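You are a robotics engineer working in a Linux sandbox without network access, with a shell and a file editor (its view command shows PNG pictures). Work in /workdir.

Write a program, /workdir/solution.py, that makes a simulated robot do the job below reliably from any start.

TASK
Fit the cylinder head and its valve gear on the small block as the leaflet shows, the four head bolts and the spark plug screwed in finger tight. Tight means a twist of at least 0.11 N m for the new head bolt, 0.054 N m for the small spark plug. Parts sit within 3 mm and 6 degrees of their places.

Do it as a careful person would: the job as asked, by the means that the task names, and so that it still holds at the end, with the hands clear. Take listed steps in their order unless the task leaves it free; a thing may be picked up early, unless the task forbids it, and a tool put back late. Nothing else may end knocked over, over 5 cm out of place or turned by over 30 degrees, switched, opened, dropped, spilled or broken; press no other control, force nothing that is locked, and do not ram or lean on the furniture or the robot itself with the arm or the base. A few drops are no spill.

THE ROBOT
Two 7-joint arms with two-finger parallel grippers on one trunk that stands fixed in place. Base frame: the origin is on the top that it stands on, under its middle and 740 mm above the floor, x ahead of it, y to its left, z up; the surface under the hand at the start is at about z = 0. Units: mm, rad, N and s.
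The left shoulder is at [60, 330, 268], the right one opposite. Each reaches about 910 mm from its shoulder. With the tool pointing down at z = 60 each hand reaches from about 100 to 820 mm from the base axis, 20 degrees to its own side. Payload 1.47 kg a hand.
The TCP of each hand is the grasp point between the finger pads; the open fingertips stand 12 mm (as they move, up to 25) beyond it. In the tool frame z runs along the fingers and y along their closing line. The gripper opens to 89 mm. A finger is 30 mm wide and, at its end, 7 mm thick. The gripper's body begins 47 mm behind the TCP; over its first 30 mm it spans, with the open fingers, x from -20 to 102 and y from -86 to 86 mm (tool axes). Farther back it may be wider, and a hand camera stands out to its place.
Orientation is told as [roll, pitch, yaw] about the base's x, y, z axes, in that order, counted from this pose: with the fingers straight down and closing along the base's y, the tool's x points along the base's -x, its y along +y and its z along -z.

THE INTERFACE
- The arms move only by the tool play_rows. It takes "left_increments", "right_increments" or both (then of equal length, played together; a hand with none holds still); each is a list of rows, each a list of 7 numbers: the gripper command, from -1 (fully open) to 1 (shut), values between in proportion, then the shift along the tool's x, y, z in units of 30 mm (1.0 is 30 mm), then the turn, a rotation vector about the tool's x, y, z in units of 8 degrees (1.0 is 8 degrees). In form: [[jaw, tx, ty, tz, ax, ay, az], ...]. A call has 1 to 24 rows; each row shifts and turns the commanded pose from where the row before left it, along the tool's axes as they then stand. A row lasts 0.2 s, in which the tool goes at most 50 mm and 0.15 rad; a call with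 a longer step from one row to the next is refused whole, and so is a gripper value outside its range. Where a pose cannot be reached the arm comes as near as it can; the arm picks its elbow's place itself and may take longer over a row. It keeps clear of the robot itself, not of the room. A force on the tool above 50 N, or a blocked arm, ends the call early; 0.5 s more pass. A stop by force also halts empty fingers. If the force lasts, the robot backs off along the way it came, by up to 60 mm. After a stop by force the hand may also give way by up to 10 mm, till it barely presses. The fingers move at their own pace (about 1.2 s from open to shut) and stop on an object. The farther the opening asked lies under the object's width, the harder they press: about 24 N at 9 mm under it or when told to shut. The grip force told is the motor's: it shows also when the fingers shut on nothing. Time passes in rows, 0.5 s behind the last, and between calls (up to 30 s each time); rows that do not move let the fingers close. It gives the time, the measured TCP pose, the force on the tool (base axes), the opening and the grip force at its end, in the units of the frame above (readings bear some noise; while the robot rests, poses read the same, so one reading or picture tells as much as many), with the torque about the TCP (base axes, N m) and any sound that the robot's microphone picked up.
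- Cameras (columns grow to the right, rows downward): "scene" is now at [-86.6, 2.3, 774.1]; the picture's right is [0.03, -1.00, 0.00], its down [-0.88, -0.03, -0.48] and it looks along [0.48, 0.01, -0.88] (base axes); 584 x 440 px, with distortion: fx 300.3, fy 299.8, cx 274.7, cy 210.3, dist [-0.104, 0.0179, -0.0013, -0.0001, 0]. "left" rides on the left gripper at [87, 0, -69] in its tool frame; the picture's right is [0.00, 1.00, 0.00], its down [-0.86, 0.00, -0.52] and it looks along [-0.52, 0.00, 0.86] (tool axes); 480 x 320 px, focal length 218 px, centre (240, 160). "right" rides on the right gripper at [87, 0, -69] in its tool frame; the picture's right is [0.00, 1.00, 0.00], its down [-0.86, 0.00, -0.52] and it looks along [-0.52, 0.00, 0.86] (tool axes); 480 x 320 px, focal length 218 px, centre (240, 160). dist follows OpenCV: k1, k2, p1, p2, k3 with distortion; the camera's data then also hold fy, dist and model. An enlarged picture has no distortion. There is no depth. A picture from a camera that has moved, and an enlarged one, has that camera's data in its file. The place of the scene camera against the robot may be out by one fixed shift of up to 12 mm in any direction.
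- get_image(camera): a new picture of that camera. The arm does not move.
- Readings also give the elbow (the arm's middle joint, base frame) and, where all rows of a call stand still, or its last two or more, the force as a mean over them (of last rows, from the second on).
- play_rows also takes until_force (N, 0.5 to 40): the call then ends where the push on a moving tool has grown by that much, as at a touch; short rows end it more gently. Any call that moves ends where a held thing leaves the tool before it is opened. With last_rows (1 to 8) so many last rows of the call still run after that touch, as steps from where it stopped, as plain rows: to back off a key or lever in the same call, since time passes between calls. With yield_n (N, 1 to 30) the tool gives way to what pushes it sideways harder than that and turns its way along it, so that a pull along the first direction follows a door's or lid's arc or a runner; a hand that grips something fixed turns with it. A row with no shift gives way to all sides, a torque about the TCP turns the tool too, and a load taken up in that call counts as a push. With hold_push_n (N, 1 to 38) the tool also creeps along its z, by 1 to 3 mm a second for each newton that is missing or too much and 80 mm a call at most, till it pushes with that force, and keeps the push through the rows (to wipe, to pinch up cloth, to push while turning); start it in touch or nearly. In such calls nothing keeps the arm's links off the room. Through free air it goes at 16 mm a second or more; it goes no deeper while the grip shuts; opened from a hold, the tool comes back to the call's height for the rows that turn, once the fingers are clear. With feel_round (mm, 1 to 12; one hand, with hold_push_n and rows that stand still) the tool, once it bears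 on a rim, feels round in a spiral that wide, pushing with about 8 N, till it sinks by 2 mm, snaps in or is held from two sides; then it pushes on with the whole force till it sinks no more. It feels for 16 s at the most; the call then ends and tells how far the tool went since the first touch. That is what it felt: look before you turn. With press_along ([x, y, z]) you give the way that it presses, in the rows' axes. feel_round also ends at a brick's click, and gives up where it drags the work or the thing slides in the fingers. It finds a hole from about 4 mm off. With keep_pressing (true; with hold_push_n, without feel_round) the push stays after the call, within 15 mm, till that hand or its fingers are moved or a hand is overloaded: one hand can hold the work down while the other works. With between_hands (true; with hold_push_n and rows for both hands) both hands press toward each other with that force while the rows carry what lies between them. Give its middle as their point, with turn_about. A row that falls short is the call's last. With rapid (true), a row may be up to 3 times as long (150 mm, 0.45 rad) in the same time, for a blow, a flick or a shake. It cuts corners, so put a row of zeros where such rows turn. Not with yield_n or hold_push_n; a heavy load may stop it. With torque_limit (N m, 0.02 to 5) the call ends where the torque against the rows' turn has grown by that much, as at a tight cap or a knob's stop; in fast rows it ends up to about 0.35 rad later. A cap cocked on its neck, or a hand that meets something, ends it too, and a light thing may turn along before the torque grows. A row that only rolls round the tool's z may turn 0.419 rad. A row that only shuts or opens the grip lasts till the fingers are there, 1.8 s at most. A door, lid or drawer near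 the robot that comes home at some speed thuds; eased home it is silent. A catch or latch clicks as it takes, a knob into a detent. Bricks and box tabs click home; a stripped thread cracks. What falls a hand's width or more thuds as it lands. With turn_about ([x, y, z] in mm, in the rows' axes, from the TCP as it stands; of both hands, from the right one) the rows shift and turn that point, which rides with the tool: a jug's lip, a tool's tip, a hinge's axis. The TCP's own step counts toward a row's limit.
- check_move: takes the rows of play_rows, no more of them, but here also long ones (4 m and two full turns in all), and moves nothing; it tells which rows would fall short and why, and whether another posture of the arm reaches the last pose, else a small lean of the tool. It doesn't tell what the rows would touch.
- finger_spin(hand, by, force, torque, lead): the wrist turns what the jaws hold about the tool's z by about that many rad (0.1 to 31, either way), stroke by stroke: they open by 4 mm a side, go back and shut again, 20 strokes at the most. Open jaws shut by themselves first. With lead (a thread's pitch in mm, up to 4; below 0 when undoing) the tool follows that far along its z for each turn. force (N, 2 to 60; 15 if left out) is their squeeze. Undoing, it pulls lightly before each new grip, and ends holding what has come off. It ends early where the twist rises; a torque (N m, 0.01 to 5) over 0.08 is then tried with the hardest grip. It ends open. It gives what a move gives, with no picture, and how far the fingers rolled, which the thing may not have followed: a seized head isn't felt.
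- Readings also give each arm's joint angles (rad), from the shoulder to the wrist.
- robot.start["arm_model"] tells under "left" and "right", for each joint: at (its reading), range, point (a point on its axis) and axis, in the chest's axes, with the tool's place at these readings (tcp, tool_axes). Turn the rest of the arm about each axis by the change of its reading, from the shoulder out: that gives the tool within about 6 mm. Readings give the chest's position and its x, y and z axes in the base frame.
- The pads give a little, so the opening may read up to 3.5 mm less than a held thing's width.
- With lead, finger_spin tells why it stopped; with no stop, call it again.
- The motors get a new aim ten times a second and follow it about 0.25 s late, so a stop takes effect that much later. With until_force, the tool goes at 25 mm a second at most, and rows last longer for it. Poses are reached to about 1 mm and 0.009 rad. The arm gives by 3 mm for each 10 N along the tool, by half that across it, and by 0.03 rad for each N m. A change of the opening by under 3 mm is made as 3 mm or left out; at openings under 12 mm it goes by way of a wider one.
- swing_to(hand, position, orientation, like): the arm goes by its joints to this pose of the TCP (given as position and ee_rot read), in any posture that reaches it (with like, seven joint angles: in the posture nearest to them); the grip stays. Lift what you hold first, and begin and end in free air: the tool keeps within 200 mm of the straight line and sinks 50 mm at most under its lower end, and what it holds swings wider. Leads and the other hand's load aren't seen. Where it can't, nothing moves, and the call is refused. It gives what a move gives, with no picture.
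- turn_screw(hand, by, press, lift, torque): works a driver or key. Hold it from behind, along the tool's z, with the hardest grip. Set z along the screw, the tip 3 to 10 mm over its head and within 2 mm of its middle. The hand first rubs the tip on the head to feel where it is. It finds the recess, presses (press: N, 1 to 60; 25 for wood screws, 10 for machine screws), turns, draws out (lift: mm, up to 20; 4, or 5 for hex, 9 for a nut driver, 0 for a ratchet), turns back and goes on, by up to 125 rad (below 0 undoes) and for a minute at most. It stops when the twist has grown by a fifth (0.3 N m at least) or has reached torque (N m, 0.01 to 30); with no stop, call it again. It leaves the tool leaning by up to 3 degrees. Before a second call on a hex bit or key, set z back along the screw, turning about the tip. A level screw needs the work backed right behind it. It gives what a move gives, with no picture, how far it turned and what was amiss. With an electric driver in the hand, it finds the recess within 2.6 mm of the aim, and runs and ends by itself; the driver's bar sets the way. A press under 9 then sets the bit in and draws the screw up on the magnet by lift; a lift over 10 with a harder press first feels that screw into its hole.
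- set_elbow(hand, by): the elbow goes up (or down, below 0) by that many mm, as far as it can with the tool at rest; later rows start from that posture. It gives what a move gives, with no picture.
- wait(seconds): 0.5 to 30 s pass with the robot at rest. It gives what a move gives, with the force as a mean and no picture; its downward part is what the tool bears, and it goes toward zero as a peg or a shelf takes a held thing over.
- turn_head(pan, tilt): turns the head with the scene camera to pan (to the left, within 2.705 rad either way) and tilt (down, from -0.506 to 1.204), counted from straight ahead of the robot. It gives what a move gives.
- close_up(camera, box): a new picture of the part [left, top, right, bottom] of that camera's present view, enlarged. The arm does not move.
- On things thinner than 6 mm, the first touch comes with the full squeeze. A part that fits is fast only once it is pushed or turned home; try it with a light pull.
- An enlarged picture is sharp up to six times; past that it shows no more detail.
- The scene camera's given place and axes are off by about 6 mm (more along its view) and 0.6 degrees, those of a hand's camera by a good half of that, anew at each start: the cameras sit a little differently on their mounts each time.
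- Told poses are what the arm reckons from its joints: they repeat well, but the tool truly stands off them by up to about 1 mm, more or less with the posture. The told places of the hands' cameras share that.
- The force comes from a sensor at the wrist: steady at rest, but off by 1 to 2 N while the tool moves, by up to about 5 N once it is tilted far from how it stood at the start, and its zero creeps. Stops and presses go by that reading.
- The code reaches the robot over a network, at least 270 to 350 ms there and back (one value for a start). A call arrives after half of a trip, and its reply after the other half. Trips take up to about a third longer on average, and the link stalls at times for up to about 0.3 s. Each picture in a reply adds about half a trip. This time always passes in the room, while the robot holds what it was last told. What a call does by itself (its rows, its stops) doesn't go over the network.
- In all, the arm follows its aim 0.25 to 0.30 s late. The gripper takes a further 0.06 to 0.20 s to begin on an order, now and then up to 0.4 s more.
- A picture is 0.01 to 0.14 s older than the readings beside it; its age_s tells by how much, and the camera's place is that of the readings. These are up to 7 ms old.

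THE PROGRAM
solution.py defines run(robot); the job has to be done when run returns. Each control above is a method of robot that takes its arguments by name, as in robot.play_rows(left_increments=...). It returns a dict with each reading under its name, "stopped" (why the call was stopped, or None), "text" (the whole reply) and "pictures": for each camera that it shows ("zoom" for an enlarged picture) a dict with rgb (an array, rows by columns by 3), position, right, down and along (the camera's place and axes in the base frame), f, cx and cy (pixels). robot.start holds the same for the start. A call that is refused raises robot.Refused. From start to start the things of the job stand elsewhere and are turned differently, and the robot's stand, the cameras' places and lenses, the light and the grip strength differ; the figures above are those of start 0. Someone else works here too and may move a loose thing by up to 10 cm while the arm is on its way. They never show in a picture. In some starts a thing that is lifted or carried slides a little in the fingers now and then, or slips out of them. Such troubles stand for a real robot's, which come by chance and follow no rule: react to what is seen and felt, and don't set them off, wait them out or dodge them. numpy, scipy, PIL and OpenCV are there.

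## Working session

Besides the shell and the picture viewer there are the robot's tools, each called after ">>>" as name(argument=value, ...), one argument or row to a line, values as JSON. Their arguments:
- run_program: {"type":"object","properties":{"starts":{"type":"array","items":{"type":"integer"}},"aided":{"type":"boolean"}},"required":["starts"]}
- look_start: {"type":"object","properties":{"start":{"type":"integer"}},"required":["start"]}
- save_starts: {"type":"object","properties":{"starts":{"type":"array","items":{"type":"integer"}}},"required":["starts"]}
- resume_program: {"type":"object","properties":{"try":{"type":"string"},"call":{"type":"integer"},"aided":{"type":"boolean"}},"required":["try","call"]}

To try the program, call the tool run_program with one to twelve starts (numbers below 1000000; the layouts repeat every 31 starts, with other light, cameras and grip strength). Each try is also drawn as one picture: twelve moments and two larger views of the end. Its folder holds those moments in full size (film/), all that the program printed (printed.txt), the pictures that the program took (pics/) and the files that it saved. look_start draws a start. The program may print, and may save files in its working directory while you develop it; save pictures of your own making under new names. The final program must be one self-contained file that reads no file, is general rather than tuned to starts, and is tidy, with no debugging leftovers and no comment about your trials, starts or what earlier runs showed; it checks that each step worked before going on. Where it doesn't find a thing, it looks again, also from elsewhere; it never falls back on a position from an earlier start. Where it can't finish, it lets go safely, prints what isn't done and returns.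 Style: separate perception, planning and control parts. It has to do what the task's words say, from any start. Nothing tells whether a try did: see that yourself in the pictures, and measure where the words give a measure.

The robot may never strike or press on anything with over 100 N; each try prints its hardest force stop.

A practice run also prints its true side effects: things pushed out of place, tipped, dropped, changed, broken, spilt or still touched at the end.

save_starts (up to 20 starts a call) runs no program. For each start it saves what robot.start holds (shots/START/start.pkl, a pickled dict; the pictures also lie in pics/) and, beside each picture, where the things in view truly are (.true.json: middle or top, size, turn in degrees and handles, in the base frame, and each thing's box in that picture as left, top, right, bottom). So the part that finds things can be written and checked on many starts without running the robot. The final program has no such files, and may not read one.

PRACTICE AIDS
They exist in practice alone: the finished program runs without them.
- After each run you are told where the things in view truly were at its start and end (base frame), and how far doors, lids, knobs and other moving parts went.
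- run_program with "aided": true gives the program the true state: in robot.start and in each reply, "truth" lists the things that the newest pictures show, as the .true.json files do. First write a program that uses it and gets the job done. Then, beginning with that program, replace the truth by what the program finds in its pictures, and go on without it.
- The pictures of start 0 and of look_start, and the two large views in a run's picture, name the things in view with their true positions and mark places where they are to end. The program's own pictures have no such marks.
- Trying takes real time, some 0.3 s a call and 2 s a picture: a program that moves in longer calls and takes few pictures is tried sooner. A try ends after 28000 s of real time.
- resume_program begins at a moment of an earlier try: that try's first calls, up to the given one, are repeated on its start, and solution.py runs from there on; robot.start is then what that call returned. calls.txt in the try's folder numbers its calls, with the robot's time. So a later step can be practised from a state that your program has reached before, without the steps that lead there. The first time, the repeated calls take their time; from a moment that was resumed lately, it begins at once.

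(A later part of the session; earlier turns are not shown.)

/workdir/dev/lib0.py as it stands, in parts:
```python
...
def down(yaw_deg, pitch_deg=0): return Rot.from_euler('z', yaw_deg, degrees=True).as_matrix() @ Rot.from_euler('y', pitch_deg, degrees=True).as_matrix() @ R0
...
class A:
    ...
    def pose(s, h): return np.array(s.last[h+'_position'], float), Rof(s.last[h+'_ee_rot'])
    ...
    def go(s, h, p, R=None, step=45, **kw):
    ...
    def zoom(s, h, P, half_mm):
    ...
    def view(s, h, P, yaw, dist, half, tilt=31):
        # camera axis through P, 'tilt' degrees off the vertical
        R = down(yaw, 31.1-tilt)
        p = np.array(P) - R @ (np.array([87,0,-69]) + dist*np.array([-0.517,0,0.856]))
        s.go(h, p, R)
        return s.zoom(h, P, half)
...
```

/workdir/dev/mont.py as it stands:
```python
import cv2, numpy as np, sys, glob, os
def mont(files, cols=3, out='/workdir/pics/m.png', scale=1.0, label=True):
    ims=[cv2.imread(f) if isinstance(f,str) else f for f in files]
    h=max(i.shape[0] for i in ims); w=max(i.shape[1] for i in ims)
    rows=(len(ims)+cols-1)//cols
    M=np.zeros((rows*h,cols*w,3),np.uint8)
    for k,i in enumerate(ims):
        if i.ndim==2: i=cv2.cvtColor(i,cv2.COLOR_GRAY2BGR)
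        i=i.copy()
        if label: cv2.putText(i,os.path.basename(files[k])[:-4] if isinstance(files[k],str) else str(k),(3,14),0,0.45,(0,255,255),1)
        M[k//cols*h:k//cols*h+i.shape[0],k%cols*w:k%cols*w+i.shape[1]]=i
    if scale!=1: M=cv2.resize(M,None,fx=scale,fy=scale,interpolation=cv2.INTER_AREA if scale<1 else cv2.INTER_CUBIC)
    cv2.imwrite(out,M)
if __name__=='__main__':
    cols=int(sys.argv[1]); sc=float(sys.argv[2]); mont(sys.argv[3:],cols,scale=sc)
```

```bash
cd /workdir; cat runs/006_start0/printed.txt | sed 's/array//g'
```

```text
big (([-0.08,  0.07,  0.36]), ([-0., -2.,  0.])) cmd [ 367.18 -210.97  247.14] meas [367.1, -210.9, 247.5]
big (([ 0.1 , -0.15, -0.4 ]), ([-2.,  0.,  0.])) cmd [ 364.7  -206.05  227.2 ] meas [364.8, -206.2, 226.8]
big (([-0.17,  0.39, -0.48]), ([-0., -2.,  2.])) cmd [ 346.77 -214.89  227.78] meas [346.6, -214.5, 227.3]
big (([ 0.53,  0.4 , -0.18]), ([-2.,  0.,  2.])) cmd [ 363.97 -206.6   226.88] meas [364.5, -206.2, 226.7]
big (([0.43, 0.12, 0.1 ]), ([-2.,  0.,  0.])) cmd [ 371.27 -188.12  224.6 ] meas [371.7, -188.0, 224.7]
big (([ 0.22, -0.1 ,  0.16]), ([-0., -2.,  2.])) cmd [ 364.88 -206.5   226.14] meas [365.1, -206.6, 226.3]
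big (([ 0.14, -0.4 , -0.52]), ([-0., -2.,  0.])) cmd [ 347.36 -215.2   230.32] meas [347.5, -215.6, 229.8]
big (([0.08, 0.09, 0.21]), ([-2.,  2.,  0.])) cmd [ 365.42 -206.29  226.49] meas [365.5, -206.2, 226.7]
last3 (([ 0.09, -0.29, -0.13]), ([-0., -2.,  0.])) cmd [ 352.71 -208.81  241.73] meas [352.8, -209.1, 241.6]
last3 (([-0.16,  0.01,  0.04]), ([-2.,  0.,  2.])) cmd [ 366.76 -205.51  226.76] meas [366.6, -205.5, 226.8]
last3 (([ 0.19, -0.43,  0.03]), ([-2., -2., -0.])) cmd [ 364.21 -193.67  242.67] meas [364.4, -194.1, 242.7]
last3 (([ 0.15,  0.01, -0.31]), ([0., 0., 0.])) cmd [ 365.55 -205.51  227.41] meas [365.7, -205.5, 227.1]
last3 (([0.36, 0.02, 0.31]), ([-0., -2.,  0.])) cmd [ 347.34 -199.92  233.49] meas [347.7, -199.9, 233.8]
last3 (([ 0.18, -0.32, -0.25]), ([-2.,  0.,  0.])) cmd [ 365.12 -206.68  229.15] meas [365.3, -207.0, 228.9]
last3 (([-0.23, -0.36,  0.32]), ([-2., -2., -0.])) cmd [ 349.83 -196.54  221.18] meas [349.6, -196.9, 221.5]
last3 (([ 0.39, -0.27, -0.04]), ([0., 0., 0.])) cmd [ 362.91 -206.63  229.84] meas [363.3, -206.9, 229.8]
last1.5 (([ 0.33, -0.28,  0.17]), ([0., 0., 0.])) cmd [ 372.17 -212.32  246.63] meas [372.5, -212.6, 246.8]
last1.5 (([0.24, 0.23, 0.08]), ([-2.,  0.,  0.])) cmd [ 362.96 -204.63  230.02] meas [363.2, -204.4, 230.1]
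last1.5 (([-0.15,  0.06, -0.05]), ([0., 0., 0.])) cmd [ 353.35 -210.36  213.45] meas [353.2, -210.3, 213.4]
last1.5 (([ 0.44,  0.28, -0.11]), ([0., 0., 2.])) cmd [ 364.26 -205.38  231.71] meas [364.7, -205.1, 231.6]
last1.5 (([ 0.11, -0.21,  0.21]), ([-2.,  0.,  2.])) cmd [ 360.79 -186.39  226.49] meas [360.9, -186.6, 226.7]
last1.5 (([-0.22,  0.17, -0.17]), ([0., 0., 0.])) cmd [ 364.42 -205.97  230.37] meas [364.2, -205.8, 230.2]
last1.5 (([-0.34,  0.54, -0.54]), ([-2., -2., -0.])) cmd [ 348.74 -200.34  241.44] meas [348.4, -199.8, 240.9]
last1.5 (([ 0.36, -0.02,  0.41]), ([-2.,  0.,  0.])) cmd [ 363.14 -206.68  230.99] meas [363.5, -206.7, 231.4]
last2.3z (([ 0.16, -0.2 ,  0.14]), ([-2.,  0.,  0.])) cmd [ 344.04 -203.4   226.06] meas [344.2, -203.6, 226.2]
last2.3z (([-0.43, -0.36,  0.19]), ([-2.,  0.,  0.])) cmd [ 363.83 -207.44  232.41] meas [363.4, -207.8, 232.6]
last2.3z (([-0.15,  0.47,  0.33]), ([-2.,  0.,  0.])) cmd [ 372.85 -196.97  246.87] meas [372.7, -196.5, 247.2]
last2.3z (([0.29, 0.47, 0.36]), ([-2.,  0.,  0.])) cmd [ 362.41 -207.57  231.64] meas [362.7, -207.1, 232.0]
last2.3z (([-0.09,  0.35,  0.37]), ([-2.,  0.,  0.])) cmd [ 344.09 -204.25  224.33] meas [344.0, -203.9, 224.7]
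last2.3z (([-0.36,  0.05,  0.07]), ([-2.,  0.,  0.])) cmd [ 362.76 -206.25  231.63] meas [362.4, -206.2, 231.7]
last2.3z (([0.07, 0.14, 0.07]), ([-2.,  0.,  0.])) cmd [ 372.73 -192.84  242.63] meas [372.8, -192.7, 242.7]
last2.3z (([ 0.01,  0.28, -0.01]), ([-2.,  0.,  0.])) cmd [ 363.19 -205.88  232.01] meas [363.2, -205.6, 232.0]
zero (([ 0.06, -0.06,  0.48]), ([0., 0., 0.])) cmd [ 366.44 -209.54  212.62] meas [366.5, -209.6, 213.1]
zero (([0.1 , 0.3 , 0.24]), ([-0., -2.,  0.])) cmd [ 362.9  -205.8   231.16] meas [363.0, -205.5, 231.4]
zero (([ 0.  ,  0.14, -0.25]), ([0., 0., 0.])) cmd [ 356.4  -205.94  212.25] meas [356.4, -205.8, 212.0]
zero (([0.2 , 0.38, 0.53]), ([-2.,  0.,  0.])) cmd [ 360.5  -205.28  230.87] meas [360.7, -204.9, 231.4]
zero (([0.26, 0.06, 0.38]), ([0., 0., 0.])) cmd [ 354.94 -207.76  249.92] meas [355.2, -207.7, 250.3]
zero (([ 0.15, -0.13,  0.37]), ([-2.,  0.,  0.])) cmd [ 362.15 -204.37  231.93] meas [362.3, -204.5, 232.3]
zero (([-0.41,  0.25, -0.13]), ([0., 0., 0.])) cmd [ 363.11 -185.85  239.43] meas [362.7, -185.6, 239.3]
zero (([0.22, 0.4 , 0.51]), ([0., 0., 2.])) cmd [ 363.18 -206.3   231.69] meas [363.4, -205.9, 232.2]
slow (([-1.04, -1.4 ,  0.21]), ([0., 0., 0.])) cmd [ 359.84 -223.3   241.69] meas [358.8, -224.7, 241.9]
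slow (([-1.6 , -1.49, -0.04]), ([-2.,  0.,  0.])) cmd [ 362.7  -204.91  232.04] meas [361.1, -206.4, 232.0]
slow (([-2.03, -1.32,  0.6 ]), ([-0., -2.,  0.])) cmd [ 358.73 -221.18  221.1 ] meas [356.7, -222.5, 221.7]
slow (([-0.94, -2.61,  0.04]), ([-2.,  0.,  0.])) cmd [ 364.34 -206.19  231.46] meas [363.4, -208.8, 231.5]
slow (([-1.63, -1.89,  0.06]), ([0., 0., 0.])) cmd [ 354.93 -194.51  218.24] meas [353.3, -196.4, 218.3]
slow (([-1.85, -1.93,  0.28]), ([0., 0., 0.])) cmd [ 365.15 -206.67  231.62] meas [363.3, -208.6, 231.9]
slow (([-2.67, -0.78, -0.17]), ([0., 0., 0.])) cmd [ 351.87 -211.52  245.77] meas [349.2, -212.3, 245.6]
slow (([-2.63, -1.63,  0.41]), ([-2.,  0.,  0.])) cmd [ 365.73 -206.87  232.19] meas [363.1, -208.5, 232.6]
uf (([-2.09, -1.27, -0.2 ]), ([0., 0., 0.])) cmd [ 365.59 -217.73  215.4 ] meas [363.5, -219.0, 215.2]
uf (([-2.88, -1.21, -0.29]), ([-2., -2.,  2.])) cmd [ 365.08 -206.19  231.69] meas [362.2, -207.4, 231.4]
uf (([-2.12, -1.03, -0.09]), ([-2.,  0.,  0.])) cmd [ 381.12 -194.37  229.89] meas [379.0, -195.4, 229.8]
uf (([-2.11, -2.22, -0.28]), ([-0., -2.,  0.])) cmd [ 363.61 -204.98  233.28] meas [361.5, -207.2, 233.0]
uf (([-2.54, -1.65,  0.24]), ([-0., -2.,  0.])) cmd [ 353.44 -214.55  218.96] meas [350.9, -216.2, 219.2]
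uf (([-2.31, -1.37, -0.33]), ([-2.,  0.,  2.])) cmd [ 364.91 -205.33  234.13] meas [362.6, -206.7, 233.8]
uf (([-2.78, -1.53, -0.  ]), ([-2., -2., -0.])) cmd [ 359.58 -186.17  236.3 ] meas [356.8, -187.7, 236.3]
uf (([-2.78, -2.17,  0.21]), ([0., 0., 0.])) cmd [ 363.68 -205.13  234.09] meas [360.9, -207.3, 234.3]
```

```bash
cd /workdir; python3 - <<'EOF'
import re, numpy as np
L=open('runs/006_start0/printed.txt').read().splitlines()
M=np.array([eval(l.split('meas')[1]) for l in L if 'meas' in l])
C=np.array([[float(x) for x in l.split('cmd')[1].split('meas')[0].strip(' []').split()] for l in L if 'meas' in l])
qs=np.arange(0.5,2.5,0.0005)
for k in range(3):
    s=np.abs(np.exp(2j*np.pi*M[:,k,None]/qs).mean(0)); i=np.argsort(-s)[:3]; print('meas',k,qs[i],s[i])
    s=np.abs(((M-C)[:40,k,None]*np.exp(2j*np.pi*C[:40,k,None]/qs)).mean(0))/ (M-C)[:40,k].std(); i=np.argsort(-s)[:3]; print('err',k,qs[i],s[i])
D=np.diff(M,axis=0)
for k in range(3):
    s=np.abs(np.exp(2j*np.pi*D[:,k,None]/qs).mean(0)); i=np.argsort(-s)[:3]; print('diff',k,qs[i],s[i])
EOF
cat > dev/e5.py <<'EOF'
def run(robot):
    a = A(robot)
    h='right'
    p,R=a.pose(h)
    def play(steps, **kw):
        nonlocal p
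        rows=[[-1]+[float(x) for x in R.T@np.array(s)/30]+[0,0,0] for s in steps]
        a.last=robot.play_rows(right_increments=rows, **kw)
        p=p+np.sum(steps,axis=0)
        q,Q=a.pose(h)
        return (q-p).round(2), (1000*Rot.from_matrix(Q@R.T).as_rotvec()).round(0)
    play([[-20,10,-30]]*2)
    for ax in range(3):
      for s in (0.1,0.3,0.5,0.8,1.0,1.5,2.5):
        for sg in (1,-1):
            d=np.zeros(3); d[ax]=s*sg
            print(ax,s*sg,play([d]*20), a.last['right_position'], a.last['clock'])
    for i in range(24):
        a.last=robot.play_rows(right_increments=[[-1,0,0,0,0,0,0.1/8]]); print(a.last['right_ee_rot'], a.last['right_position'])
    for i in range(16):
        a.last=robot.play_rows(right_increments=[[-1,0,0,0,0.1/8,0,0]]); print(a.last['right_ee_rot'], a.last['right_position'])
EOF
cat dev/lib0.py dev/e5.py > solution.py
```

```text
meas 0 [1.1345 1.135  1.134 ] [0.35540988 0.3553714  0.35533664]
err 0 [1.1385 1.139  1.138 ] [0.32156662 0.32153291 0.32146712]
meas 1 [0.579  0.5795 0.5785] [0.27647671 0.27592931 0.2755764 ]
err 1 [0.564  0.5635 0.5645] [0.41154596 0.41121185 0.41075081]
meas 2 [0.5895 0.589  2.4995] [0.32738079 0.32687771 0.32658832]
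err 2 [2.308  2.3085 2.3075] [0.41250709 0.41250172 0.41249915]
diff 0 [0.582  0.5825 0.5815] [0.2969844  0.29663071 0.29160503]
diff 1 [0.6875 0.687  0.688 ] [0.28310073 0.28242084 0.28231905]
diff 2 [1.1095 1.11   1.109 ] [0.26975336 0.26974667 0.26956233]
```

>>> run_program(
  starts=[0],
  aided=true,
)

```text
start 0: the program ran to its end; ended at 249 s after 83 calls; force stops 0; side effects: none; picture: runs/007_start0/film.png
truly, at the start (base frame, mm): head dowel middle [208.0, -68.0, 12.0], turned 165.0 degrees; head gasket middle [379.0, 169.0, 15.0], turned -101.0 degrees; small cylinder head middle [203.0, 218.0, 23.0], turned -145.0 degrees; valve spring middle [478.0, -379.0, 11.0], turned -134.0 degrees; bucket tappet middle [297.0, -427.0, 8.0], turned 126.0 degrees; valve spring middle [234.0, -126.0, 11.0], turned -9.0 degrees; bucket tappet middle [353.0, -342.0, 8.0], turned -39.0 degrees; short camshaft middle [312.0, 454.0, 17.0], turned 2.0 degrees; camshaft cap middle [494.0, 225.0, 7.0], turned -9.0 degrees; camshaft cap middle [411.0, 307.0, 7.0], turned -21.0 degrees; head washer middle [325.0, -164.0, 16.0], turned -69.0 degrees; head washer middle [340.0, -203.0, 16.0], turned -69.0 degrees; head washer middle [355.0, -242.0, 16.0], turned -69.0 degrees; head washer middle [369.0, -281.0, 16.0], turned -69.0 degrees; new head bolt middle [488.0, -184.0, 49.0], turned -86.0 degrees; new head bolt middle [491.0, -232.0, 49.0], turned -69.0 degrees
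truly, at the end (base frame, mm): head dowel middle [208.0, -68.0, 12.0], turned 165.0 degrees; head gasket middle [379.0, 169.0, 15.0], turned -101.0 degrees; small cylinder head middle [203.0, 218.0, 23.0], turned -145.0 degrees; valve spring middle [478.0, -379.0, 11.0], turned -134.0 degrees; bucket tappet middle [297.0, -427.0, 8.0], turned 126.0 degrees; valve spring middle [234.0, -126.0, 11.0], turned -9.0 degrees; bucket tappet middle [353.0, -342.0, 8.0], turned -39.0 degrees; short camshaft middle [312.0, 454.0, 17.0], turned 2.0 degrees; camshaft cap middle [494.0, 225.0, 7.0], turned -9.0 degrees; camshaft cap middle [411.0, 307.0, 7.0], turned -21.0 degrees; head washer middle [325.0, -164.0, 16.0], turned -69.0 degrees; head washer middle [340.0, -203.0, 16.0], turned -69.0 degrees; head washer middle [355.0, -242.0, 16.0], turned -69.0 degrees; head washer middle [369.0, -281.0, 16.0], turned -69.0 degrees; new head bolt middle [488.0, -184.0, 49.0], turned -86.0 degrees; new head bolt middle [491.0, -232.0, 49.0], turned -69.0 degrees
 array([-2.,  0.,  0.])) [363.4, -207.5, 227.6] 167.2
2 0.8 (array([ 0. , -0.2,  0.3]), array([-0., -2.,  0.])) [363.4, -207.2, 244.2] 172.0
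2 -0.8 (array([-0.2, -0.1,  0.1]), array([-2.,  0.,  0.])) [363.2, -207.1, 228.0] 176.9
2 1.0 (array([0.1, 0. , 0.4]), array([-0., -2.,  0.])) [363.5, -207.0, 248.3] 181.8
2 -1.0 (array([ 0.2,  0.2, -0.4]), array([-2.,  0.,  0.])) [363.6, -206.8, 227.5] 186.7
2 1.5 (array([-0.1,  0.3, -0.3]), array([-0., -2.,  0.])) [363.3, -206.7, 257.6] 191.5
2 -1.5 (array([-0.3,  0.3, -0.4]), array([-2.,  0.,  0.])) [363.1, -206.7, 227.5] 196.4
2 2.5 (array([0.1, 0.1, 0.1]), array([-0., -2.,  2.])) [363.5, -206.9, 278.0] 201.2
2 -2.5 (array([-0.4,  0.4,  0. ]), array([-2.,  0.,  0.])) [363.0, -206.6, 227.9] 206.1
[0.0, 0.0, -0.002] [363.0, -206.6, 227.8]
[0.0, 0.0, -0.002] [363.0, -206.6, 227.8]
[0.0, 0.0, -0.002] [363.0, -206.6, 227.8]
[0.0, 0.0, -0.01] [363.0, -206.6, 227.7]
[0.0, 0.0, -0.01] [363.0, -206.6, 227.7]
[0.0, 0.0, -0.01] [363.0, -206.6, 227.7]
[0.0, 0.0, -0.01] [363.0, -206.6, 227.7]
[0.0, 0.0, -0.01] [363.0, -206.6, 227.7]
[0.0, 0.0, -0.019] [363.0, -206.5, 227.7]
[0.0, 0.0, -0.019] [363.0, -206.6, 227.7]
[0.0, 0.0, -0.019] [363.0, -206.6, 227.7]
[0.0, 0.0, -0.019] [363.0, -206.6, 227.7]
[0.0, 0.0, -0.019] [363.0, -206.6, 227.7]
[0.0, 0.0, -0.028] [363.0, -206.5, 227.7]
[0.0, 0.0, -0.028] [363.0, -206.6, 227.7]
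[0.0, 0.0, -0.028] [363.0, -206.6, 227.7]
[0.0, 0.0, -0.028] [363.0, -206.6, 227.7]
[0.0, 0.0, -0.028] [363.0, -206.6, 227.7]
[0.0, 0.0, -0.037] [363.0, -206.5, 227.6]
[0.0, 0.0, -0.037] [363.0, -206.6, 227.6]
[0.0, 0.0, -0.037] [363.0, -206.6, 227.6]
[0.0, 0.0, -0.037] [363.0, -206.6, 227.6]
[0.0, 0.0, -0.037] [363.0, -206.6, 227.6]
[0.0, 0.0, -0.045] [363.0, -206.5, 227.6]
[0.0, 0.0, -0.045] [363.0, -206.5, 227.6]
[0.0, 0.0, -0.045] [363.0, -206.5, 227.6]
[0.0, 0.0, -0.045] [363.0, -206.5, 227.6]
[-0.011, -0.001, -0.045] [363.0, -206.4, 227.5]
[-0.009, -0.001, -0.045] [363.0, -206.4, 227.6]
[-0.009, -0.001, -0.045] [363.0, -206.4, 227.6]
[-0.009, -0.001, -0.045] [363.0, -206.4, 227.6]
[-0.009, -0.001, -0.045] [363.0, -206.4, 227.6]
[-0.02, -0.002, -0.046] [363.0, -206.3, 227.5]
[-0.017, -0.002, -0.045] [363.0, -206.3, 227.5]
[-0.017, -0.002, -0.045] [363.0, -206.3, 227.5]
[-0.017, -0.002, -0.045] [363.0, -206.3, 227.5]
[-0.017, -0.002, -0.045] [363.0, -206.3, 227.5]
[-0.027, -0.003, -0.044] [363.0, -206.2, 227.5]
[-0.027, -0.003, -0.044] [363.0, -206.2, 227.5]
[-0.026, -0.003, -0.045] [363.0, -206.2, 227.5]
```

```bash
cd /workdir; cat runs/007_start0/printed.txt | sed 's/array//g' | head -43
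```

```text
0 0.1 (([ 0. ,  0. , -0.1]), ([0., 0., 0.])) [365.4, -207.0, 227.8] 6.0
0 -0.1 (([ 0.2, -0.2, -0.1]), ([0., 0., 0.])) [363.6, -207.2, 227.8] 10.9
0 0.3 (([ 0.4,  0. , -0.1]), ([0., 0., 0.])) [369.8, -207.0, 227.8] 15.8
0 -0.3 (([ 0. , -0.6,  0.3]), ([-2.,  0.,  0.])) [363.4, -207.6, 228.2] 20.7
0 0.5 (([-0.3,  0.4,  0.2]), ([0., 0., 0.])) [373.1, -206.6, 228.1] 25.5
0 -0.5 (([ 0. , -0.4, -0.3]), ([-0., -2.,  0.])) [363.4, -207.4, 227.6] 30.4
0 0.8 (([ 0.3, -0.1, -0.2]), ([-2.,  0.,  0.])) [379.7, -207.1, 227.7] 35.3
0 -0.8 (([ 0.2, -0.1,  0.1]), ([-2.,  0.,  0.])) [363.6, -207.1, 228.0] 40.1
0 1.0 (([-0.5,  0.5, -0.5]), ([0., 0., 0.])) [382.9, -206.5, 227.4] 45.0
0 -1.0 (([ 0.2, -0.3,  0. ]), ([-2., -2., -0.])) [363.6, -207.3, 227.9] 49.9
0 1.5 (([-0.3, -0.2,  0.3]), ([0., 0., 0.])) [393.1, -207.2, 228.2] 54.8
0 -1.5 (([-0.2, -0.2, -0.2]), ([-2.,  0.,  0.])) [363.2, -207.2, 227.7] 59.7
0 2.5 (([0.1, 0.4, 0.5]), ([-2.,  0.,  0.])) [413.5, -206.6, 228.4] 64.5
0 -2.5 (([ 0.3, -0.2, -0.1]), ([-2.,  0.,  0.])) [363.7, -207.2, 227.8] 69.5
1 0.1 (([ 0.5, -0.1,  0. ]), ([0., 0., 0.])) [363.9, -205.1, 227.9] 74.4
1 -0.1 (([ 0.5, -0.2, -0.4]), ([0., 0., 0.])) [363.9, -207.2, 227.5] 79.3
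1 0.3 (([ 0.3,  0.2, -0.1]), ([-2., -2., -0.])) [363.7, -200.8, 227.8] 84.2
1 -0.3 (([ 0.4, -0.1,  0.4]), ([-2.,  0.,  0.])) [363.8, -207.1, 228.3] 89.0
1 0.5 (([ 0.1, -0.4, -0.2]), ([0., 0., 0.])) [363.5, -197.4, 227.7] 93.9
1 -0.5 (([ 0.4, -0.1, -0.2]), ([0., 0., 0.])) [363.8, -207.1, 227.7] 98.8
1 0.8 (([-0.3, -0.3,  0.1]), ([-2., -2., -0.])) [363.1, -191.3, 228.0] 103.6
1 -0.8 (([ 0.5,  0. , -0.5]), ([0., 0., 0.])) [363.9, -207.0, 227.4] 108.5
1 1.0 (([-0.1,  0.5, -0.4]), ([-2., -2.,  2.])) [363.3, -186.5, 227.5] 113.3
1 -1.0 (([-0.1, -0.5, -0.3]), ([0., 0., 0.])) [363.3, -207.5, 227.6] 118.2
1 1.5 (([-0.3, -0.3, -0.3]), ([0., 0., 0.])) [363.1, -177.3, 227.6] 123.1
1 -1.5 (([ 0.1,  0.2, -0.2]), ([0., 0., 0.])) [363.5, -206.8, 227.7] 128.0
1 2.5 (([ 0. , -0.1,  0. ]), ([-2.,  0.,  0.])) [363.4, -157.1, 227.9] 132.8
1 -2.5 (([ 0.3, -0.2, -0.3]), ([0., 0., 0.])) [363.7, -207.2, 227.6] 137.7
2 0.1 (([ 0.2,  0. , -0.1]), ([-2.,  0.,  0.])) [363.6, -207.0, 229.8] 142.6
2 -0.1 (([ 0.2,  0. , -0.2]), ([-2.,  0.,  0.])) [363.6, -207.0, 227.7] 147.4
2 0.3 (([0.4, 0.1, 0.1]), ([-0., -2.,  0.])) [363.8, -206.9, 234.0] 152.3
2 -0.3 (([ 0.2, -0.1,  0.3]), ([-2.,  0.,  0.])) [363.6, -207.1, 228.2] 157.3
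2 0.5 (([0.3, 0.2, 0.3]), ([0., 0., 0.])) [363.7, -206.8, 238.2] 162.1
2 -0.5 (([ 0. , -0.5, -0.3]), ([-2.,  0.,  0.])) [363.4, -207.5, 227.6] 167.2
2 0.8 (([ 0. , -0.2,  0.3]), ([-0., -2.,  0.])) [363.4, -207.2, 244.2] 172.0
2 -0.8 (([-0.2, -0.1,  0.1]), ([-2.,  0.,  0.])) [363.2, -207.1, 228.0] 176.9
2 1.0 (([0.1, 0. , 0.4]), ([-0., -2.,  0.])) [363.5, -207.0, 248.3] 181.8
2 -1.0 (([ 0.2,  0.2, -0.4]), ([-2.,  0.,  0.])) [363.6, -206.8, 227.5] 186.7
2 1.5 (([-0.1,  0.3, -0.3]), ([-0., -2.,  0.])) [363.3, -206.7, 257.6] 191.5
2 -1.5 (([-0.3,  0.3, -0.4]), ([-2.,  0.,  0.])) [363.1, -206.7, 227.5] 196.4
2 2.5 (([0.1, 0.1, 0.1]), ([-0., -2.,  2.])) [363.5, -206.9, 278.0] 201.2
2 -2.5 (([-0.4,  0.4,  0. ]), ([-2.,  0.,  0.])) [363.0, -206.6, 227.9] 206.1
[0.0, 0.0, -0.002] [363.0, -206.6, 227.8]
```

```bash
cd /workdir; cat > dev/off.py <<'EOF'
import json, cv2, numpy as np, glob
def load(png):
    d=json.load(open(png[:-4]+'.json')); d={k:(np.array(v) if isinstance(v,list) else v) for k,v in d.items()}
    d['rgb']=cv2.imread(png)[:,:,::-1].copy(); d['file']=png; return d
EOF
cat > dev/t1.py <<'EOF'
import sys; sys.path.insert(0,'/workdir/dev')
from off import *
from mont import mont
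from scipy.spatial.transform import Rotation as Rot
from scipy.optimize import least_squares
from scipy import ndimage
files=sorted(glob.glob('/workdir/runs/005_start0/pics/*zoom.png'))
H=np.array([[-38,-20],[38,-20],[-38,20],[38,20],[24,-35],[-46,35],[0,0]],float)
def toW(P,pose):
    c,s=np.cos(pose[3]),np.sin(pose[3]); return np.c_[pose[0]+c*P[:,0]-s*P[:,1],pose[1]+s*P[:,0]+c*P[:,1],np.full(len(P),pose[2])]
def proj(v,P,D=np.zeros(6)):
    A=np.array([v['right'],v['down'],v['along']]); q=(P-v['position'])@A.T
    q=Rot.from_rotvec(D[3:]).apply(q-D[:3])
    return np.c_[v['cx']+v['f']*q[:,0]/q[:,2], v['cy']+v['f']*q[:,1]/q[:,2]]
pose0=np.array([336.5,-20,85,-np.pi/2])
obs=[]
for f in files:
    v=load(f); g=cv2.GaussianBlur(v['rgb'].astype(np.float32).mean(2),(0,0),0.8)
    th=np.linspace(0,2*np.pi,48,endpoint=False); U=np.c_[np.cos(th),np.sin(th)]
    radii=[5,5,5,5,5.6,5.6,26]
    # coarse shift
    best=None
    def score(p):
        s=0
        for c,r in zip(H,radii):
            a=proj(v,toW(c+U*(r+1),p)); b=proj(v,toW(c+U*(r-1),p))
            A=ndimage.map_coordinates(g,a.T[::-1],order=1,mode='nearest');B=ndimage.map_coordinates(g,b.T[::-1],order=1,mode='nearest')
            s+=np.mean(np.log(A+10)-np.log(B+10))
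        return s
    c=[(score(pose0+[dx,dy,dz,0]),dx,dy,dz) for dx in range(-6,7,2) for dy in range(-6,7,2) for dz in (-4,0,4)]
    p=pose0+[*max(c)[1:],0]
    cen=[]
    for c,r in zip(H,radii):
        c=c.copy()
        for it in range(3):
            rr=np.arange(r-2.5,r+2.5,0.1)
            P=(c+U[:,None]*rr[None,:,None]).reshape(-1,2)
            uv=proj(v,toW(P,p)); I=ndimage.map_coordinates(g,uv.T[::-1],order=1,mode='nearest').reshape(48,-1)
            G=ndimage.gaussian_filter1d(I,1.5,axis=1,order=1); k=G.argmax(1); e=rr[k]
            A=np.c_[U,np.ones(48)]; w=np.ones(48)
            for j in range(5):
                s=np.linalg.lstsq(A*w[:,None],e*w,rcond=None)[0]; res=e-A@s; w=1/(1+(res/0.15)**2)
            c=c+s[:2]
        q=proj(v,toW(c[None],p))[0]
        ok=(15<q[0]<465 and 15<q[1]<305)
        cen.append([*q,s[2],ok])
    obs.append((v,np.array(cen)))
import pickle; pickle.dump([({k:x for k,x in v.items() if k!='rgb'},c) for v,c in obs],open('/tmp/obs.pkl','wb'))
for name,O in (('right',obs[:20]),('left',obs[20:])):
    def res(x):
        HH=H.copy(); HH[4:6]+=x[10:14].reshape(2,2); HH[:4]*=1+x[14:16]
        return np.concatenate([((proj(v,toW(HH,x[6:10]),x[:6])-c[:,:2])*200/v['f']*c[:,3:4]).ravel() for v,c in O])
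    s=least_squares(res,np.r_[np.zeros(6),pose0,np.zeros(6)],loss='soft_l1',f_scale=0.2)
    print(name,'D',s.x[:3].round(2),np.degrees(s.x[3:6]).round(3),'pose',s.x[6:9].round(2),np.degrees(s.x[9]).round(2),s.x[10:14].round(2),(1+s.x[14:])*[38,20])
    r=res(s.x).reshape(len(O),7,2)
    for (v,c),rr in zip(O,r): print(v['file'][-12:],rr[c[:,3]>0].mean(0).round(2),rr[c[:,3]>0].std(0).round(2),c[:,2].round(2))
EOF
python3 dev/t1.py
```

```text
right D [ 1.25  0.47 -3.92] [-0.368 -0.363  0.274] pose [334.88 -19.83  79.69] -89.97 [ 0.07 -0.08  0.87 -0.01] [38.10197231 20.05182188]
005_zoom.png [0.22 0.02] [0.06 0.05] [ 5.02  5.04  4.88  5.    5.47  5.19 25.72]
007_zoom.png [0.07 0.01] [0.03 0.09] [ 5.09  5.03  4.9   4.99  5.42  5.24 25.81]
010_zoom.png [ 0.12 -0.15] [0.06 0.04] [ 5.1   4.99  5.09  5.02  5.4   5.49 25.78]
012_zoom.png [-0.08  0.09] [0.05 0.13] [ 4.72  4.99  5.08  5.01  5.36  5.47 25.75]
015_zoom.png [ 0.03 -0.25] [0.06 0.04] [ 5.09  5.    5.09  4.99  5.39  5.49 25.85]
018_zoom.png [0.02 0.19] [0.07 0.05] [ 5.07  5.06  4.86  4.91  5.47  5.24 25.72]
020_zoom.png [0.12 0.12] [0.05 0.03] [ 4.91  5.05  5.01  5.01  5.47  5.3  25.72]
023_zoom.png [0.03 0.1 ] [0.06 0.04] [ 4.9   5.09  5.01  5.01  5.5   5.4  25.79]
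025_zoom.png [-0.04 -0.1 ] [0.02 0.08] [ 4.91  5.1   5.01  5.09  5.44  5.39 25.78]
027_zoom.png [ 0.11 -0.13] [0.05 0.08] [ 4.82  5.09  5.02  5.07  5.46  5.44 25.81]
030_zoom.png [-0.13 -0.1 ] [0.04 0.11] [ 5.03  5.06  4.91  4.99  5.45  5.23 25.73]
032_zoom.png [-0.01 -0.02] [0.01 0.07] [ 5.11  5.11  5.11  5.11  5.51  5.29 25.8 ]
035_zoom.png [-0.07  0.21] [0.09 0.16] [ 5.13  5.08  4.91  5.08  5.49  5.56 25.81]
037_zoom.png [0.17 0.03] [0.06 0.04] [ 5.12  5.12  5.1   5.12  5.5   5.47 25.84]
040_zoom.png [0.   0.03] [0.06 0.12] [ 4.84  5.12  5.06  5.12  5.51  5.42 25.77]
042_zoom.png [-0.13 -0.1 ] [0.02 0.04] [ 5.11  5.11  5.11  5.1   5.51  5.43 25.8 ]
045_zoom.png [-0.1  -0.03] [0.03 0.02] [ 5.17  5.17  5.11  5.15  5.55  5.43 25.96]
047_zoom.png [-0.03  0.01] [0.13 0.05] [ 5.11  5.1   4.99  5.07  5.5   5.28 25.69]
049_zoom.png [-0.32  0.04] [0.02 0.05] [ 5.1   5.08  5.1   5.11  5.49  5.5  25.71]
052_zoom.png [-0.06  0.14] [0.09 0.18] [ 4.54  4.51  4.91  4.91  5.42  4.92 25.71]
left D [-0.33 -0.65  6.11] [-0.317 -0.231 -0.015] pose [334.71 -20.21  79.87] -89.97 [ 0.01  0.05  1.   -0.08] [37.99038422 19.97971954]
156_zoom.png [-0.19 -0.22] [0.07 0.06] [ 4.77  4.98  4.71  4.87  5.39  5.11 25.76]
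158_zoom.png [-0.13 -0.06] [0.09 0.11] [ 4.64  4.9   4.89  4.83  5.31  5.12 25.77]
161_zoom.png [ 0.03 -0.11] [0.04 0.05] [ 5.08  4.95  5.06  4.93  5.38  5.48 26.25]
163_zoom.png [-0.02  0.02] [0.06 0.03] [ 5.08  4.94  5.05  4.95  5.37  5.5  26.26]
165_zoom.png [ 0.07 -0.04] [0.03 0.03] [ 5.1   4.96  5.04  4.97  5.39  5.47 26.3 ]
167_zoom.png [0.03 0.1 ] [0.02 0.08] [ 4.83  5.06  4.82  4.96  5.49  5.22 26.29]
170_zoom.png [0.13 0.03] [0.03 0.02] [ 4.99  5.1   4.91  5.04  5.5   5.27 26.34]
172_zoom.png [-0.01 -0.02] [0.04 0.03] [ 4.95  5.1   4.93  5.09  5.47  5.35 26.27]
174_zoom.png [ 0.02 -0.11] [0.06 0.05] [ 4.84  5.03  4.98  5.11  5.41  5.47 26.38]
176_zoom.png [ 0.04 -0.04] [0.04 0.03] [ 4.95  5.1   4.98  5.1   5.46  5.32 26.36]
179_zoom.png [0.03 0.08] [0.03 0.07] [ 4.87  5.08  4.86  4.94  5.49  5.25 26.28]
181_zoom.png [ 0.06 -0.08] [0.04 0.02] [ 5.05  5.05  5.01  5.03  5.47  5.3  25.75]
183_zoom.png [-0.17  0.18] [0.07 0.16] [ 5.2   5.1   4.91  5.08  5.5   5.81 26.31]
185_zoom.png [-0.02  0.04] [0.04 0.02] [ 5.18  5.19  5.13  5.15  5.59  5.36 26.35]
188_zoom.png [-0.05 -0.  ] [0.04 0.05] [ 5.09  5.19  5.09  5.19  5.59  5.49 26.34]
190_zoom.png [-0.03  0.01] [0.04 0.05] [ 5.18  5.18  5.11  5.14  5.58  5.31 26.32]
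192_zoom.png [0.01 0.02] [0.02 0.02] [ 5.22  5.23  5.17  5.21  5.65  5.38 26.67]
194_zoom.png [0.13 0.03] [0.07 0.08] [ 5.17  5.2   5.    5.12  5.6   5.29 26.32]
196_zoom.png [-0.18  0.07] [0.02 0.04] [ 5.14  5.11  5.15  5.15  5.52  5.58 26.35]
199_zoom.png [0.16 0.21] [0.11 0.18] [ 4.52  4.61  4.87  4.74  5.49  4.77 26.11]
```

```bash
cd /workdir; cat >> dev/off.py <<'EOF'
from scipy.spatial.transform import Rotation as Rot
CAL0={'right':np.r_[1.25,0.47,-3.92,np.radians([-0.368,-0.363,0.274])],'left':np.r_[-0.33,-0.65,6.11,np.radians([-0.317,-0.231,-0.015])]}
def proj(v,P,D=np.zeros(6)):
    A=np.array([v['right'],v['down'],v['along']]); q=(np.asarray(P,float)-v['position'])@A.T
    q=Rot.from_rotvec(D[3:]).apply(q-D[:3])
    return np.c_[v['cx']+v['f']*q[:,0]/q[:,2], v['cy']+v['f']*q[:,1]/q[:,2]]
def ortho(v,D,O,U,V,hu,hv,res=0.15,grid=10):
    u=np.arange(-hu,hu,res); w=np.arange(hv,-hv,-res); uu,ww=np.meshgrid(u,w)
    P=np.array(O)+uu.reshape(-1,1)*np.array(U)+ww.reshape(-1,1)*np.array(V)
    q=proj(v,P,D).astype(np.float32).reshape(len(w),len(u),2)
    im=cv2.remap(v['rgb'][:,:,::-1].copy(),q[...,0],q[...,1],cv2.INTER_CUBIC)
    ov=im.copy()
    for a in np.arange(-200,200,grid):
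        x=int(round((a+hu)/res)); y=int(round((hv-a)/res))
        cv2.line(ov,(x,0),(x,len(w)),(0,255,0) if a else (0,0,255),1); cv2.line(ov,(0,y),(len(u),y),(0,255,0) if a else (0,0,255),1)
    return cv2.addWeighted(im,0.7,ov,0.3,0)
def uv(yaw):
    c,s=np.cos(np.radians(yaw)),np.sin(np.radians(yaw)); return np.array([c,s,0]),np.array([-s,c,0])
EOF
cat > dev/e6.py <<'EOF'
def run(robot):
    a = A(robot)
    a.go('right', [300,-350,330])
    h='left'
    a.go(h,[250,200,250],down(-20))
    H=[203,218,30]
    a.view(h,H,-55,230,55,tilt=0)
    a.view(h,H,-55,400,55,tilt=0)
    a.go(h,[250,200,250],down(35))
    a.go(h,[250,200,250],down(125))
    for t in (45,70):
        a.view(h,H,125,230,50,tilt=t)
    a.go(h,[250,200,250],down(125))
    a.go(h,[250,200,250],down(215))
    for t in (45,70):
        a.view(h,H,215,230,45,tilt=t)
    a.go(h,[250,200,250],down(125))
    a.go(h,[250,300,250],down(0))
    C=[312,454,17]
    a.view(h,C,92,200,40,tilt=0)
    a.view(h,C,92,200,40,tilt=45)
    a.view(h,C,92,200,40,tilt=70)
    a.go(h,[350,400,200],down(92))
    a.view(h,C,182,220,30,tilt=60)
    a.go(h,[350,400,200],down(92))
    a.view(h,C,2,220,30,tilt=60)
    a.view(h,[340,370,17],2,220,60,tilt=30)
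    a.go(h,[250,400,330],down(0))
    h='right'
    a.go(h,[250,-200,250],down(0))
    P=[190,-290,40]
    a.view(h,P,-120,230,45,tilt=60)
    a.view(h,P,-120,230,45,tilt=80)
    a.go(h,[250,-200,250],down(-90))
    a.go(h,[350,-200,250],down(0))
    a.view(h,[491,-232,70],0,200,30,tilt=80)
    a.go(h,[350,-100,250],down(0))
    robot.turn_head(pan=0.15,tilt=0.8)
    r=robot.get_image(camera='scene')
    for box in ([200,130,290,200],[260,130,350,200],[200,170,290,240],[260,170,350,240]):
        robot.close_up(camera='scene',box=box)
EOF
cat dev/lib0.py dev/e6.py > solution.py
```

```text
(no output)
```

>>> run_program(
  starts=[0],
  aided=true,
)

```text
start 0: the program ran to its end; ended at 85 s after 51 calls; force stops 1, the hardest at 50 N; side effects: none; picture: runs/008_start0/film.png
truly, at the start (base frame, mm): head dowel middle [208.0, -68.0, 12.0], turned 165.0 degrees; head gasket middle [379.0, 169.0, 15.0], turned -101.0 degrees; small cylinder head middle [203.0, 218.0, 23.0], turned -145.0 degrees; valve spring middle [478.0, -379.0, 11.0], turned -134.0 degrees; bucket tappet middle [297.0, -427.0, 8.0], turned 126.0 degrees; valve spring middle [234.0, -126.0, 11.0], turned -9.0 degrees; bucket tappet middle [353.0, -342.0, 8.0], turned -39.0 degrees; short camshaft middle [312.0, 454.0, 17.0], turned 2.0 degrees; camshaft cap middle [494.0, 225.0, 7.0], turned -9.0 degrees; camshaft cap middle [411.0, 307.0, 7.0], turned -21.0 degrees; head washer middle [325.0, -164.0, 16.0], turned -69.0 degrees; head washer middle [340.0, -203.0, 16.0], turned -69.0 degrees; head washer middle [355.0, -242.0, 16.0], turned -69.0 degrees; head washer middle [369.0, -281.0, 16.0], turned -69.0 degrees; new head bolt middle [488.0, -184.0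, 49.0], turned -86.0 degrees; new head bolt middle [491.0, -232.0, 49.0], turned -69.0 degrees
truly, at the end (base frame, mm): head dowel middle [208.0, -68.0, 12.0], turned 165.0 degrees; head gasket middle [379.0, 169.0, 15.0], turned -101.0 degrees; small cylinder head middle [203.0, 218.0, 23.0], turned -145.0 degrees; valve spring middle [478.0, -379.0, 11.0], turned -134.0 degrees; bucket tappet middle [297.0, -427.0, 8.0], turned 126.0 degrees; valve spring middle [234.0, -126.0, 11.0], turned -9.0 degrees; bucket tappet middle [353.0, -342.0, 8.0], turned -39.0 degrees; short camshaft middle [312.0, 454.0, 17.0], turned 2.0 degrees; camshaft cap middle [494.0, 225.0, 7.0], turned -9.0 degrees; camshaft cap middle [411.0, 307.0, 7.0], turned -21.0 degrees; head washer middle [325.0, -164.0, 16.0], turned -69.0 degrees; head washer middle [340.0, -203.0, 16.0], turned -69.0 degrees; head washer middle [355.0, -242.0, 16.0], turned -69.0 degrees; head washer middle [369.0, -281.0, 16.0], turned -69.0 degrees; new head bolt middle [488.0, -184.0, 49.0], turned -86.0 degrees; new head bolt middle [491.0, -232.0, 49.0], turned -69.0 degrees
0, 480, 3) real 0.30
go left [314.7 377.1  86.2] err [-0.39 -0.01 -0.24] [-0.1  -0.23  0.12] F [0.5, -0.7, 0.0] stop None pics [] clock 44.2 real 0.43
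zoom 3.64 times; it has an f, cx and cy of its own (320, 480, 3) real 0.35
go left [350. 400. 200.] err [0.6 0.4 0.1] [-0.01  0.29  0.02] F [0.3, 0.0, -0.2] stop None pics [] clock 46.7 real 0.59
go left [393.  456.8 108.5] err [ 0.37 -0.43 -0.34] [ 0.35 -0.07  0.13] F [0.0, -0.6, 0.2] stop None pics [] clock 50.0 real 0.73
zoom 5.33 times; it has an f, cx and cy of its own (320, 480, 3) real 0.43
go left [350. 400. 200.] err [-0.2  1.   0.6] [-0.11 -0.12 -0.33] F [0.1, -0.2, -0.4] stop None pics [] clock 53.7 real 0.74
go left [231.  451.2 108.5] err [ 34.13 -14.17  27.06] [-6.82  6.4  24.57] F [0.6, 0.1, -0.2] stop None pics [] clock 56.4 real 0.66
zoom 5.25 times; it has an f, cx and cy of its own (320, 480, 3) real 0.44
go left [315.6 369.1 136.8] err [ 0.23 -0.55 -0.21] [0.11 0.22 0.17] F [0.2, 0.2, 0.3] stop None pics [] clock 59.0 real 0.49
zoom 2.69 times; it has an f, cx and cy of its own (320, 480, 3) real 0.28
go left [250. 400. 330.] err [-0.8  0.5  0.3] [-0.11 -0.11 -0.  ] F [0.3, -0.1, 0.1] stop None pics [] clock 61.4 real 0.46
go right [ 250. -200.  250.] err [-0.2 -0.1 -0.5] [-0.29 -0.11 -0.11] F [-0.3, 0.1, 0.3] stop None pics [] clock 63.2 real 0.41
go right [ 234.9 -212.3  136.5] err [ 0.63  0.78 -0.13] [0.24 0.27 0.34] F [-0.5, 0.3, 0.2] stop None pics [] clock 67.4 real 1.05
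zoom 3.76 times; it has an f, cx and cy of its own (320, 480, 3) real 0.32
go right [ 248.7 -188.4  100. ] err [-0.47 -1.82  4.28] [ 1.45 -0.75 -0.01] F [-0.6, 0.7, 1.1] stop stopped in row 3 (right hand): the force on the tool passed its limit at 50 N (the readings are from after the stop); the commanded pose is now the measured one pics [] clock 69.6 real 0.40
zoom 3.75 times; it has an f, cx and cy of its own (320, 480, 3) real 0.44
go right [ 250. -200.  250.] err [-0.1  0.4 -0.6] [0.   0.   0.22] F [-0.3, 0.2, 0.1] stop None pics [] clock 72.4 real 0.56
go right [ 350. -200.  250.] err [ 0.5 -0.3 -0.7] [0.   0.23 0.  ] F [-0.3, 0.0, -0.2] stop None pics [] clock 75.7 real 0.69
go right [ 403.2 -232.   124.8] err [-0.6  -0.3   0.17] [-0.   -0.09 -0.11] F [-0.3, 0.4, -0.1] stop None pics [] clock 78.0 real 0.68
zoom 4.90 times; it has an f, cx and cy of its own (320, 480, 3) real 0.30
go right [ 350. -100.  250.] err [-0.2  0.8 -0.4] [ 0.   -0.23  0.11] F [-0.3, -0.2, -0.2] stop None pics [] clock 81.0 real 0.62
```

```bash
cd /workdir; grep ^go runs/008_start0/printed.txt | cut -c1-100;  python3 dev/mont.py 4 0.85 $(ls runs/008_start0/pics/*.png | tail -n +4)
```

```text
go right [ 300. -350.  330.] err [-0.4  0.3 -0.2] [ 0.11 -0.34  0.  ] F [-0.1, 0.1, 0.3] stop None p
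go left [250. 200. 250.] err [-0.3  0.2 -0.6] [-0.31 -0.01  0.12] F [-0.2, -0.4, 0.2] stop None pics
go left [225.2 186.3 156. ] err [-0.02  0.93 -0.18] [ 0.34  0.24 -0.18] F [0.4, -0.7, 0.5] stop None
go left [225.2 186.3 326. ] err [-0.46 -0.35  0.62] [-0.19 -0.31  0.02] F [0.6, -0.7, -0.1] stop Non
go left [250. 200. 250.] err [ 0.1  0.5 -0.5] [0.23 0.16 0.29] F [-0.2, 0.3, 0.0] stop None pics [] 
go left [250. 200. 250.] err [-0.3  0.2 -0.1] [ 0.   -0.21 -0.1 ] F [0.0, 0.1, -0.2] stop None pics 
go left [238.4 167.5 146.5] err [ 0.01 -0.06  0.03] [-0.17  0.08 -0.17] F [0.6, -0.2, 0.5] stop None
go left [263.3 131.9 109.5] err [ 0.1  -0.58 -0.28] [ 0.18 -0.25  0.05] F [0.2, -0.7, 0.0] stop None
go left [250. 200. 250.] err [-0.3  1.4  0. ] [-0.16  0.23  0.19] F [0.4, -0.2, 0.2] stop None pics 
go left [250. 200. 250.] err [0.6 0.  0.2] [-0.07  0.09 -0.19] F [0.1, -0.3, 0.4] stop None pics [] 
go left [253.5 253.4 146.5] err [-0.34 -0.79 -0.77] [ 0.12 -0.17 -0.02] F [0.1, -0.1, 0.5] stop None
go left [289.1 278.3 109.5] err [0.88 0.9  0.62] [-0.17  0.17 -0.27] F [0.2, 0.0, 0.8] stop None pic
go left [250. 200. 250.] err [-0.1 -1.2 -0.1] [0.21 0.01 0.31] F [0.2, 0.0, 0.1] stop None pics [] c
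go left [250. 300. 250.] err [-0.2  0.3  0.1] [-0.   -0.23 -0.11] F [0.2, -0.4, 0.3] stop None pics 
go left [310.6 492.7 113. ] err [-0.35  0.88 -0.68] [-0.03  0.39  0.07] F [0.2, -0.2, 0.8] stop None
go left [313.4 413.6 112.3] err [ 0.09 -0.95  0.43] [-0.02 -0.28 -0.17] F [0.3, -0.1, 0.2] stop None
go left [314.7 377.1  86.2] err [-0.39 -0.01 -0.24] [-0.1  -0.23  0.12] F [0.5, -0.7, 0.0] stop None
go left [350. 400. 200.] err [0.6 0.4 0.1] [-0.01  0.29  0.02] F [0.3, 0.0, -0.2] stop None pics [] 
go left [393.  456.8 108.5] err [ 0.37 -0.43 -0.34] [ 0.35 -0.07  0.13] F [0.0, -0.6, 0.2] stop None
go left [350. 400. 200.] err [-0.2  1.   0.6] [-0.11 -0.12 -0.33] F [0.1, -0.2, -0.4] stop None pics
go left [231.  451.2 108.5] err [ 34.13 -14.17  27.06] [-6.82  6.4  24.57] F [0.6, 0.1, -0.2] stop N
go left [315.6 369.1 136.8] err [ 0.23 -0.55 -0.21] [0.11 0.22 0.17] F [0.2, 0.2, 0.3] stop None pic
go left [250. 400. 330.] err [-0.8  0.5  0.3] [-0.11 -0.11 -0.  ] F [0.3, -0.1, 0.1] stop None pics 
go right [ 250. -200.  250.] err [-0.2 -0.1 -0.5] [-0.29 -0.11 -0.11] F [-0.3, 0.1, 0.3] stop None p
go right [ 234.9 -212.3  136.5] err [ 0.63  0.78 -0.13] [0.24 0.27 0.34] F [-0.5, 0.3, 0.2] stop Non
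go right [ 248.7 -188.4  100. ] err [-0.47 -1.82  4.28] [ 1.45 -0.75 -0.01] F [-0.6, 0.7, 1.1] stop 
go right [ 250. -200.  250.] err [-0.1  0.4 -0.6] [0.   0.   0.22] F [-0.3, 0.2, 0.1] stop None pics
go right [ 350. -200.  250.] err [ 0.5 -0.3 -0.7] [0.   0.23 0.  ] F [-0.3, 0.0, -0.2] stop None pic
go right [ 403.2 -232.   124.8] err [-0.6  -0.3   0.17] [-0.   -0.09 -0.11] F [-0.3, 0.4, -0.1] stop
go right [ 350. -100.  250.] err [-0.2  0.8 -0.4] [ 0.   -0.23  0.11] F [-0.3, -0.2, -0.2] stop None
```

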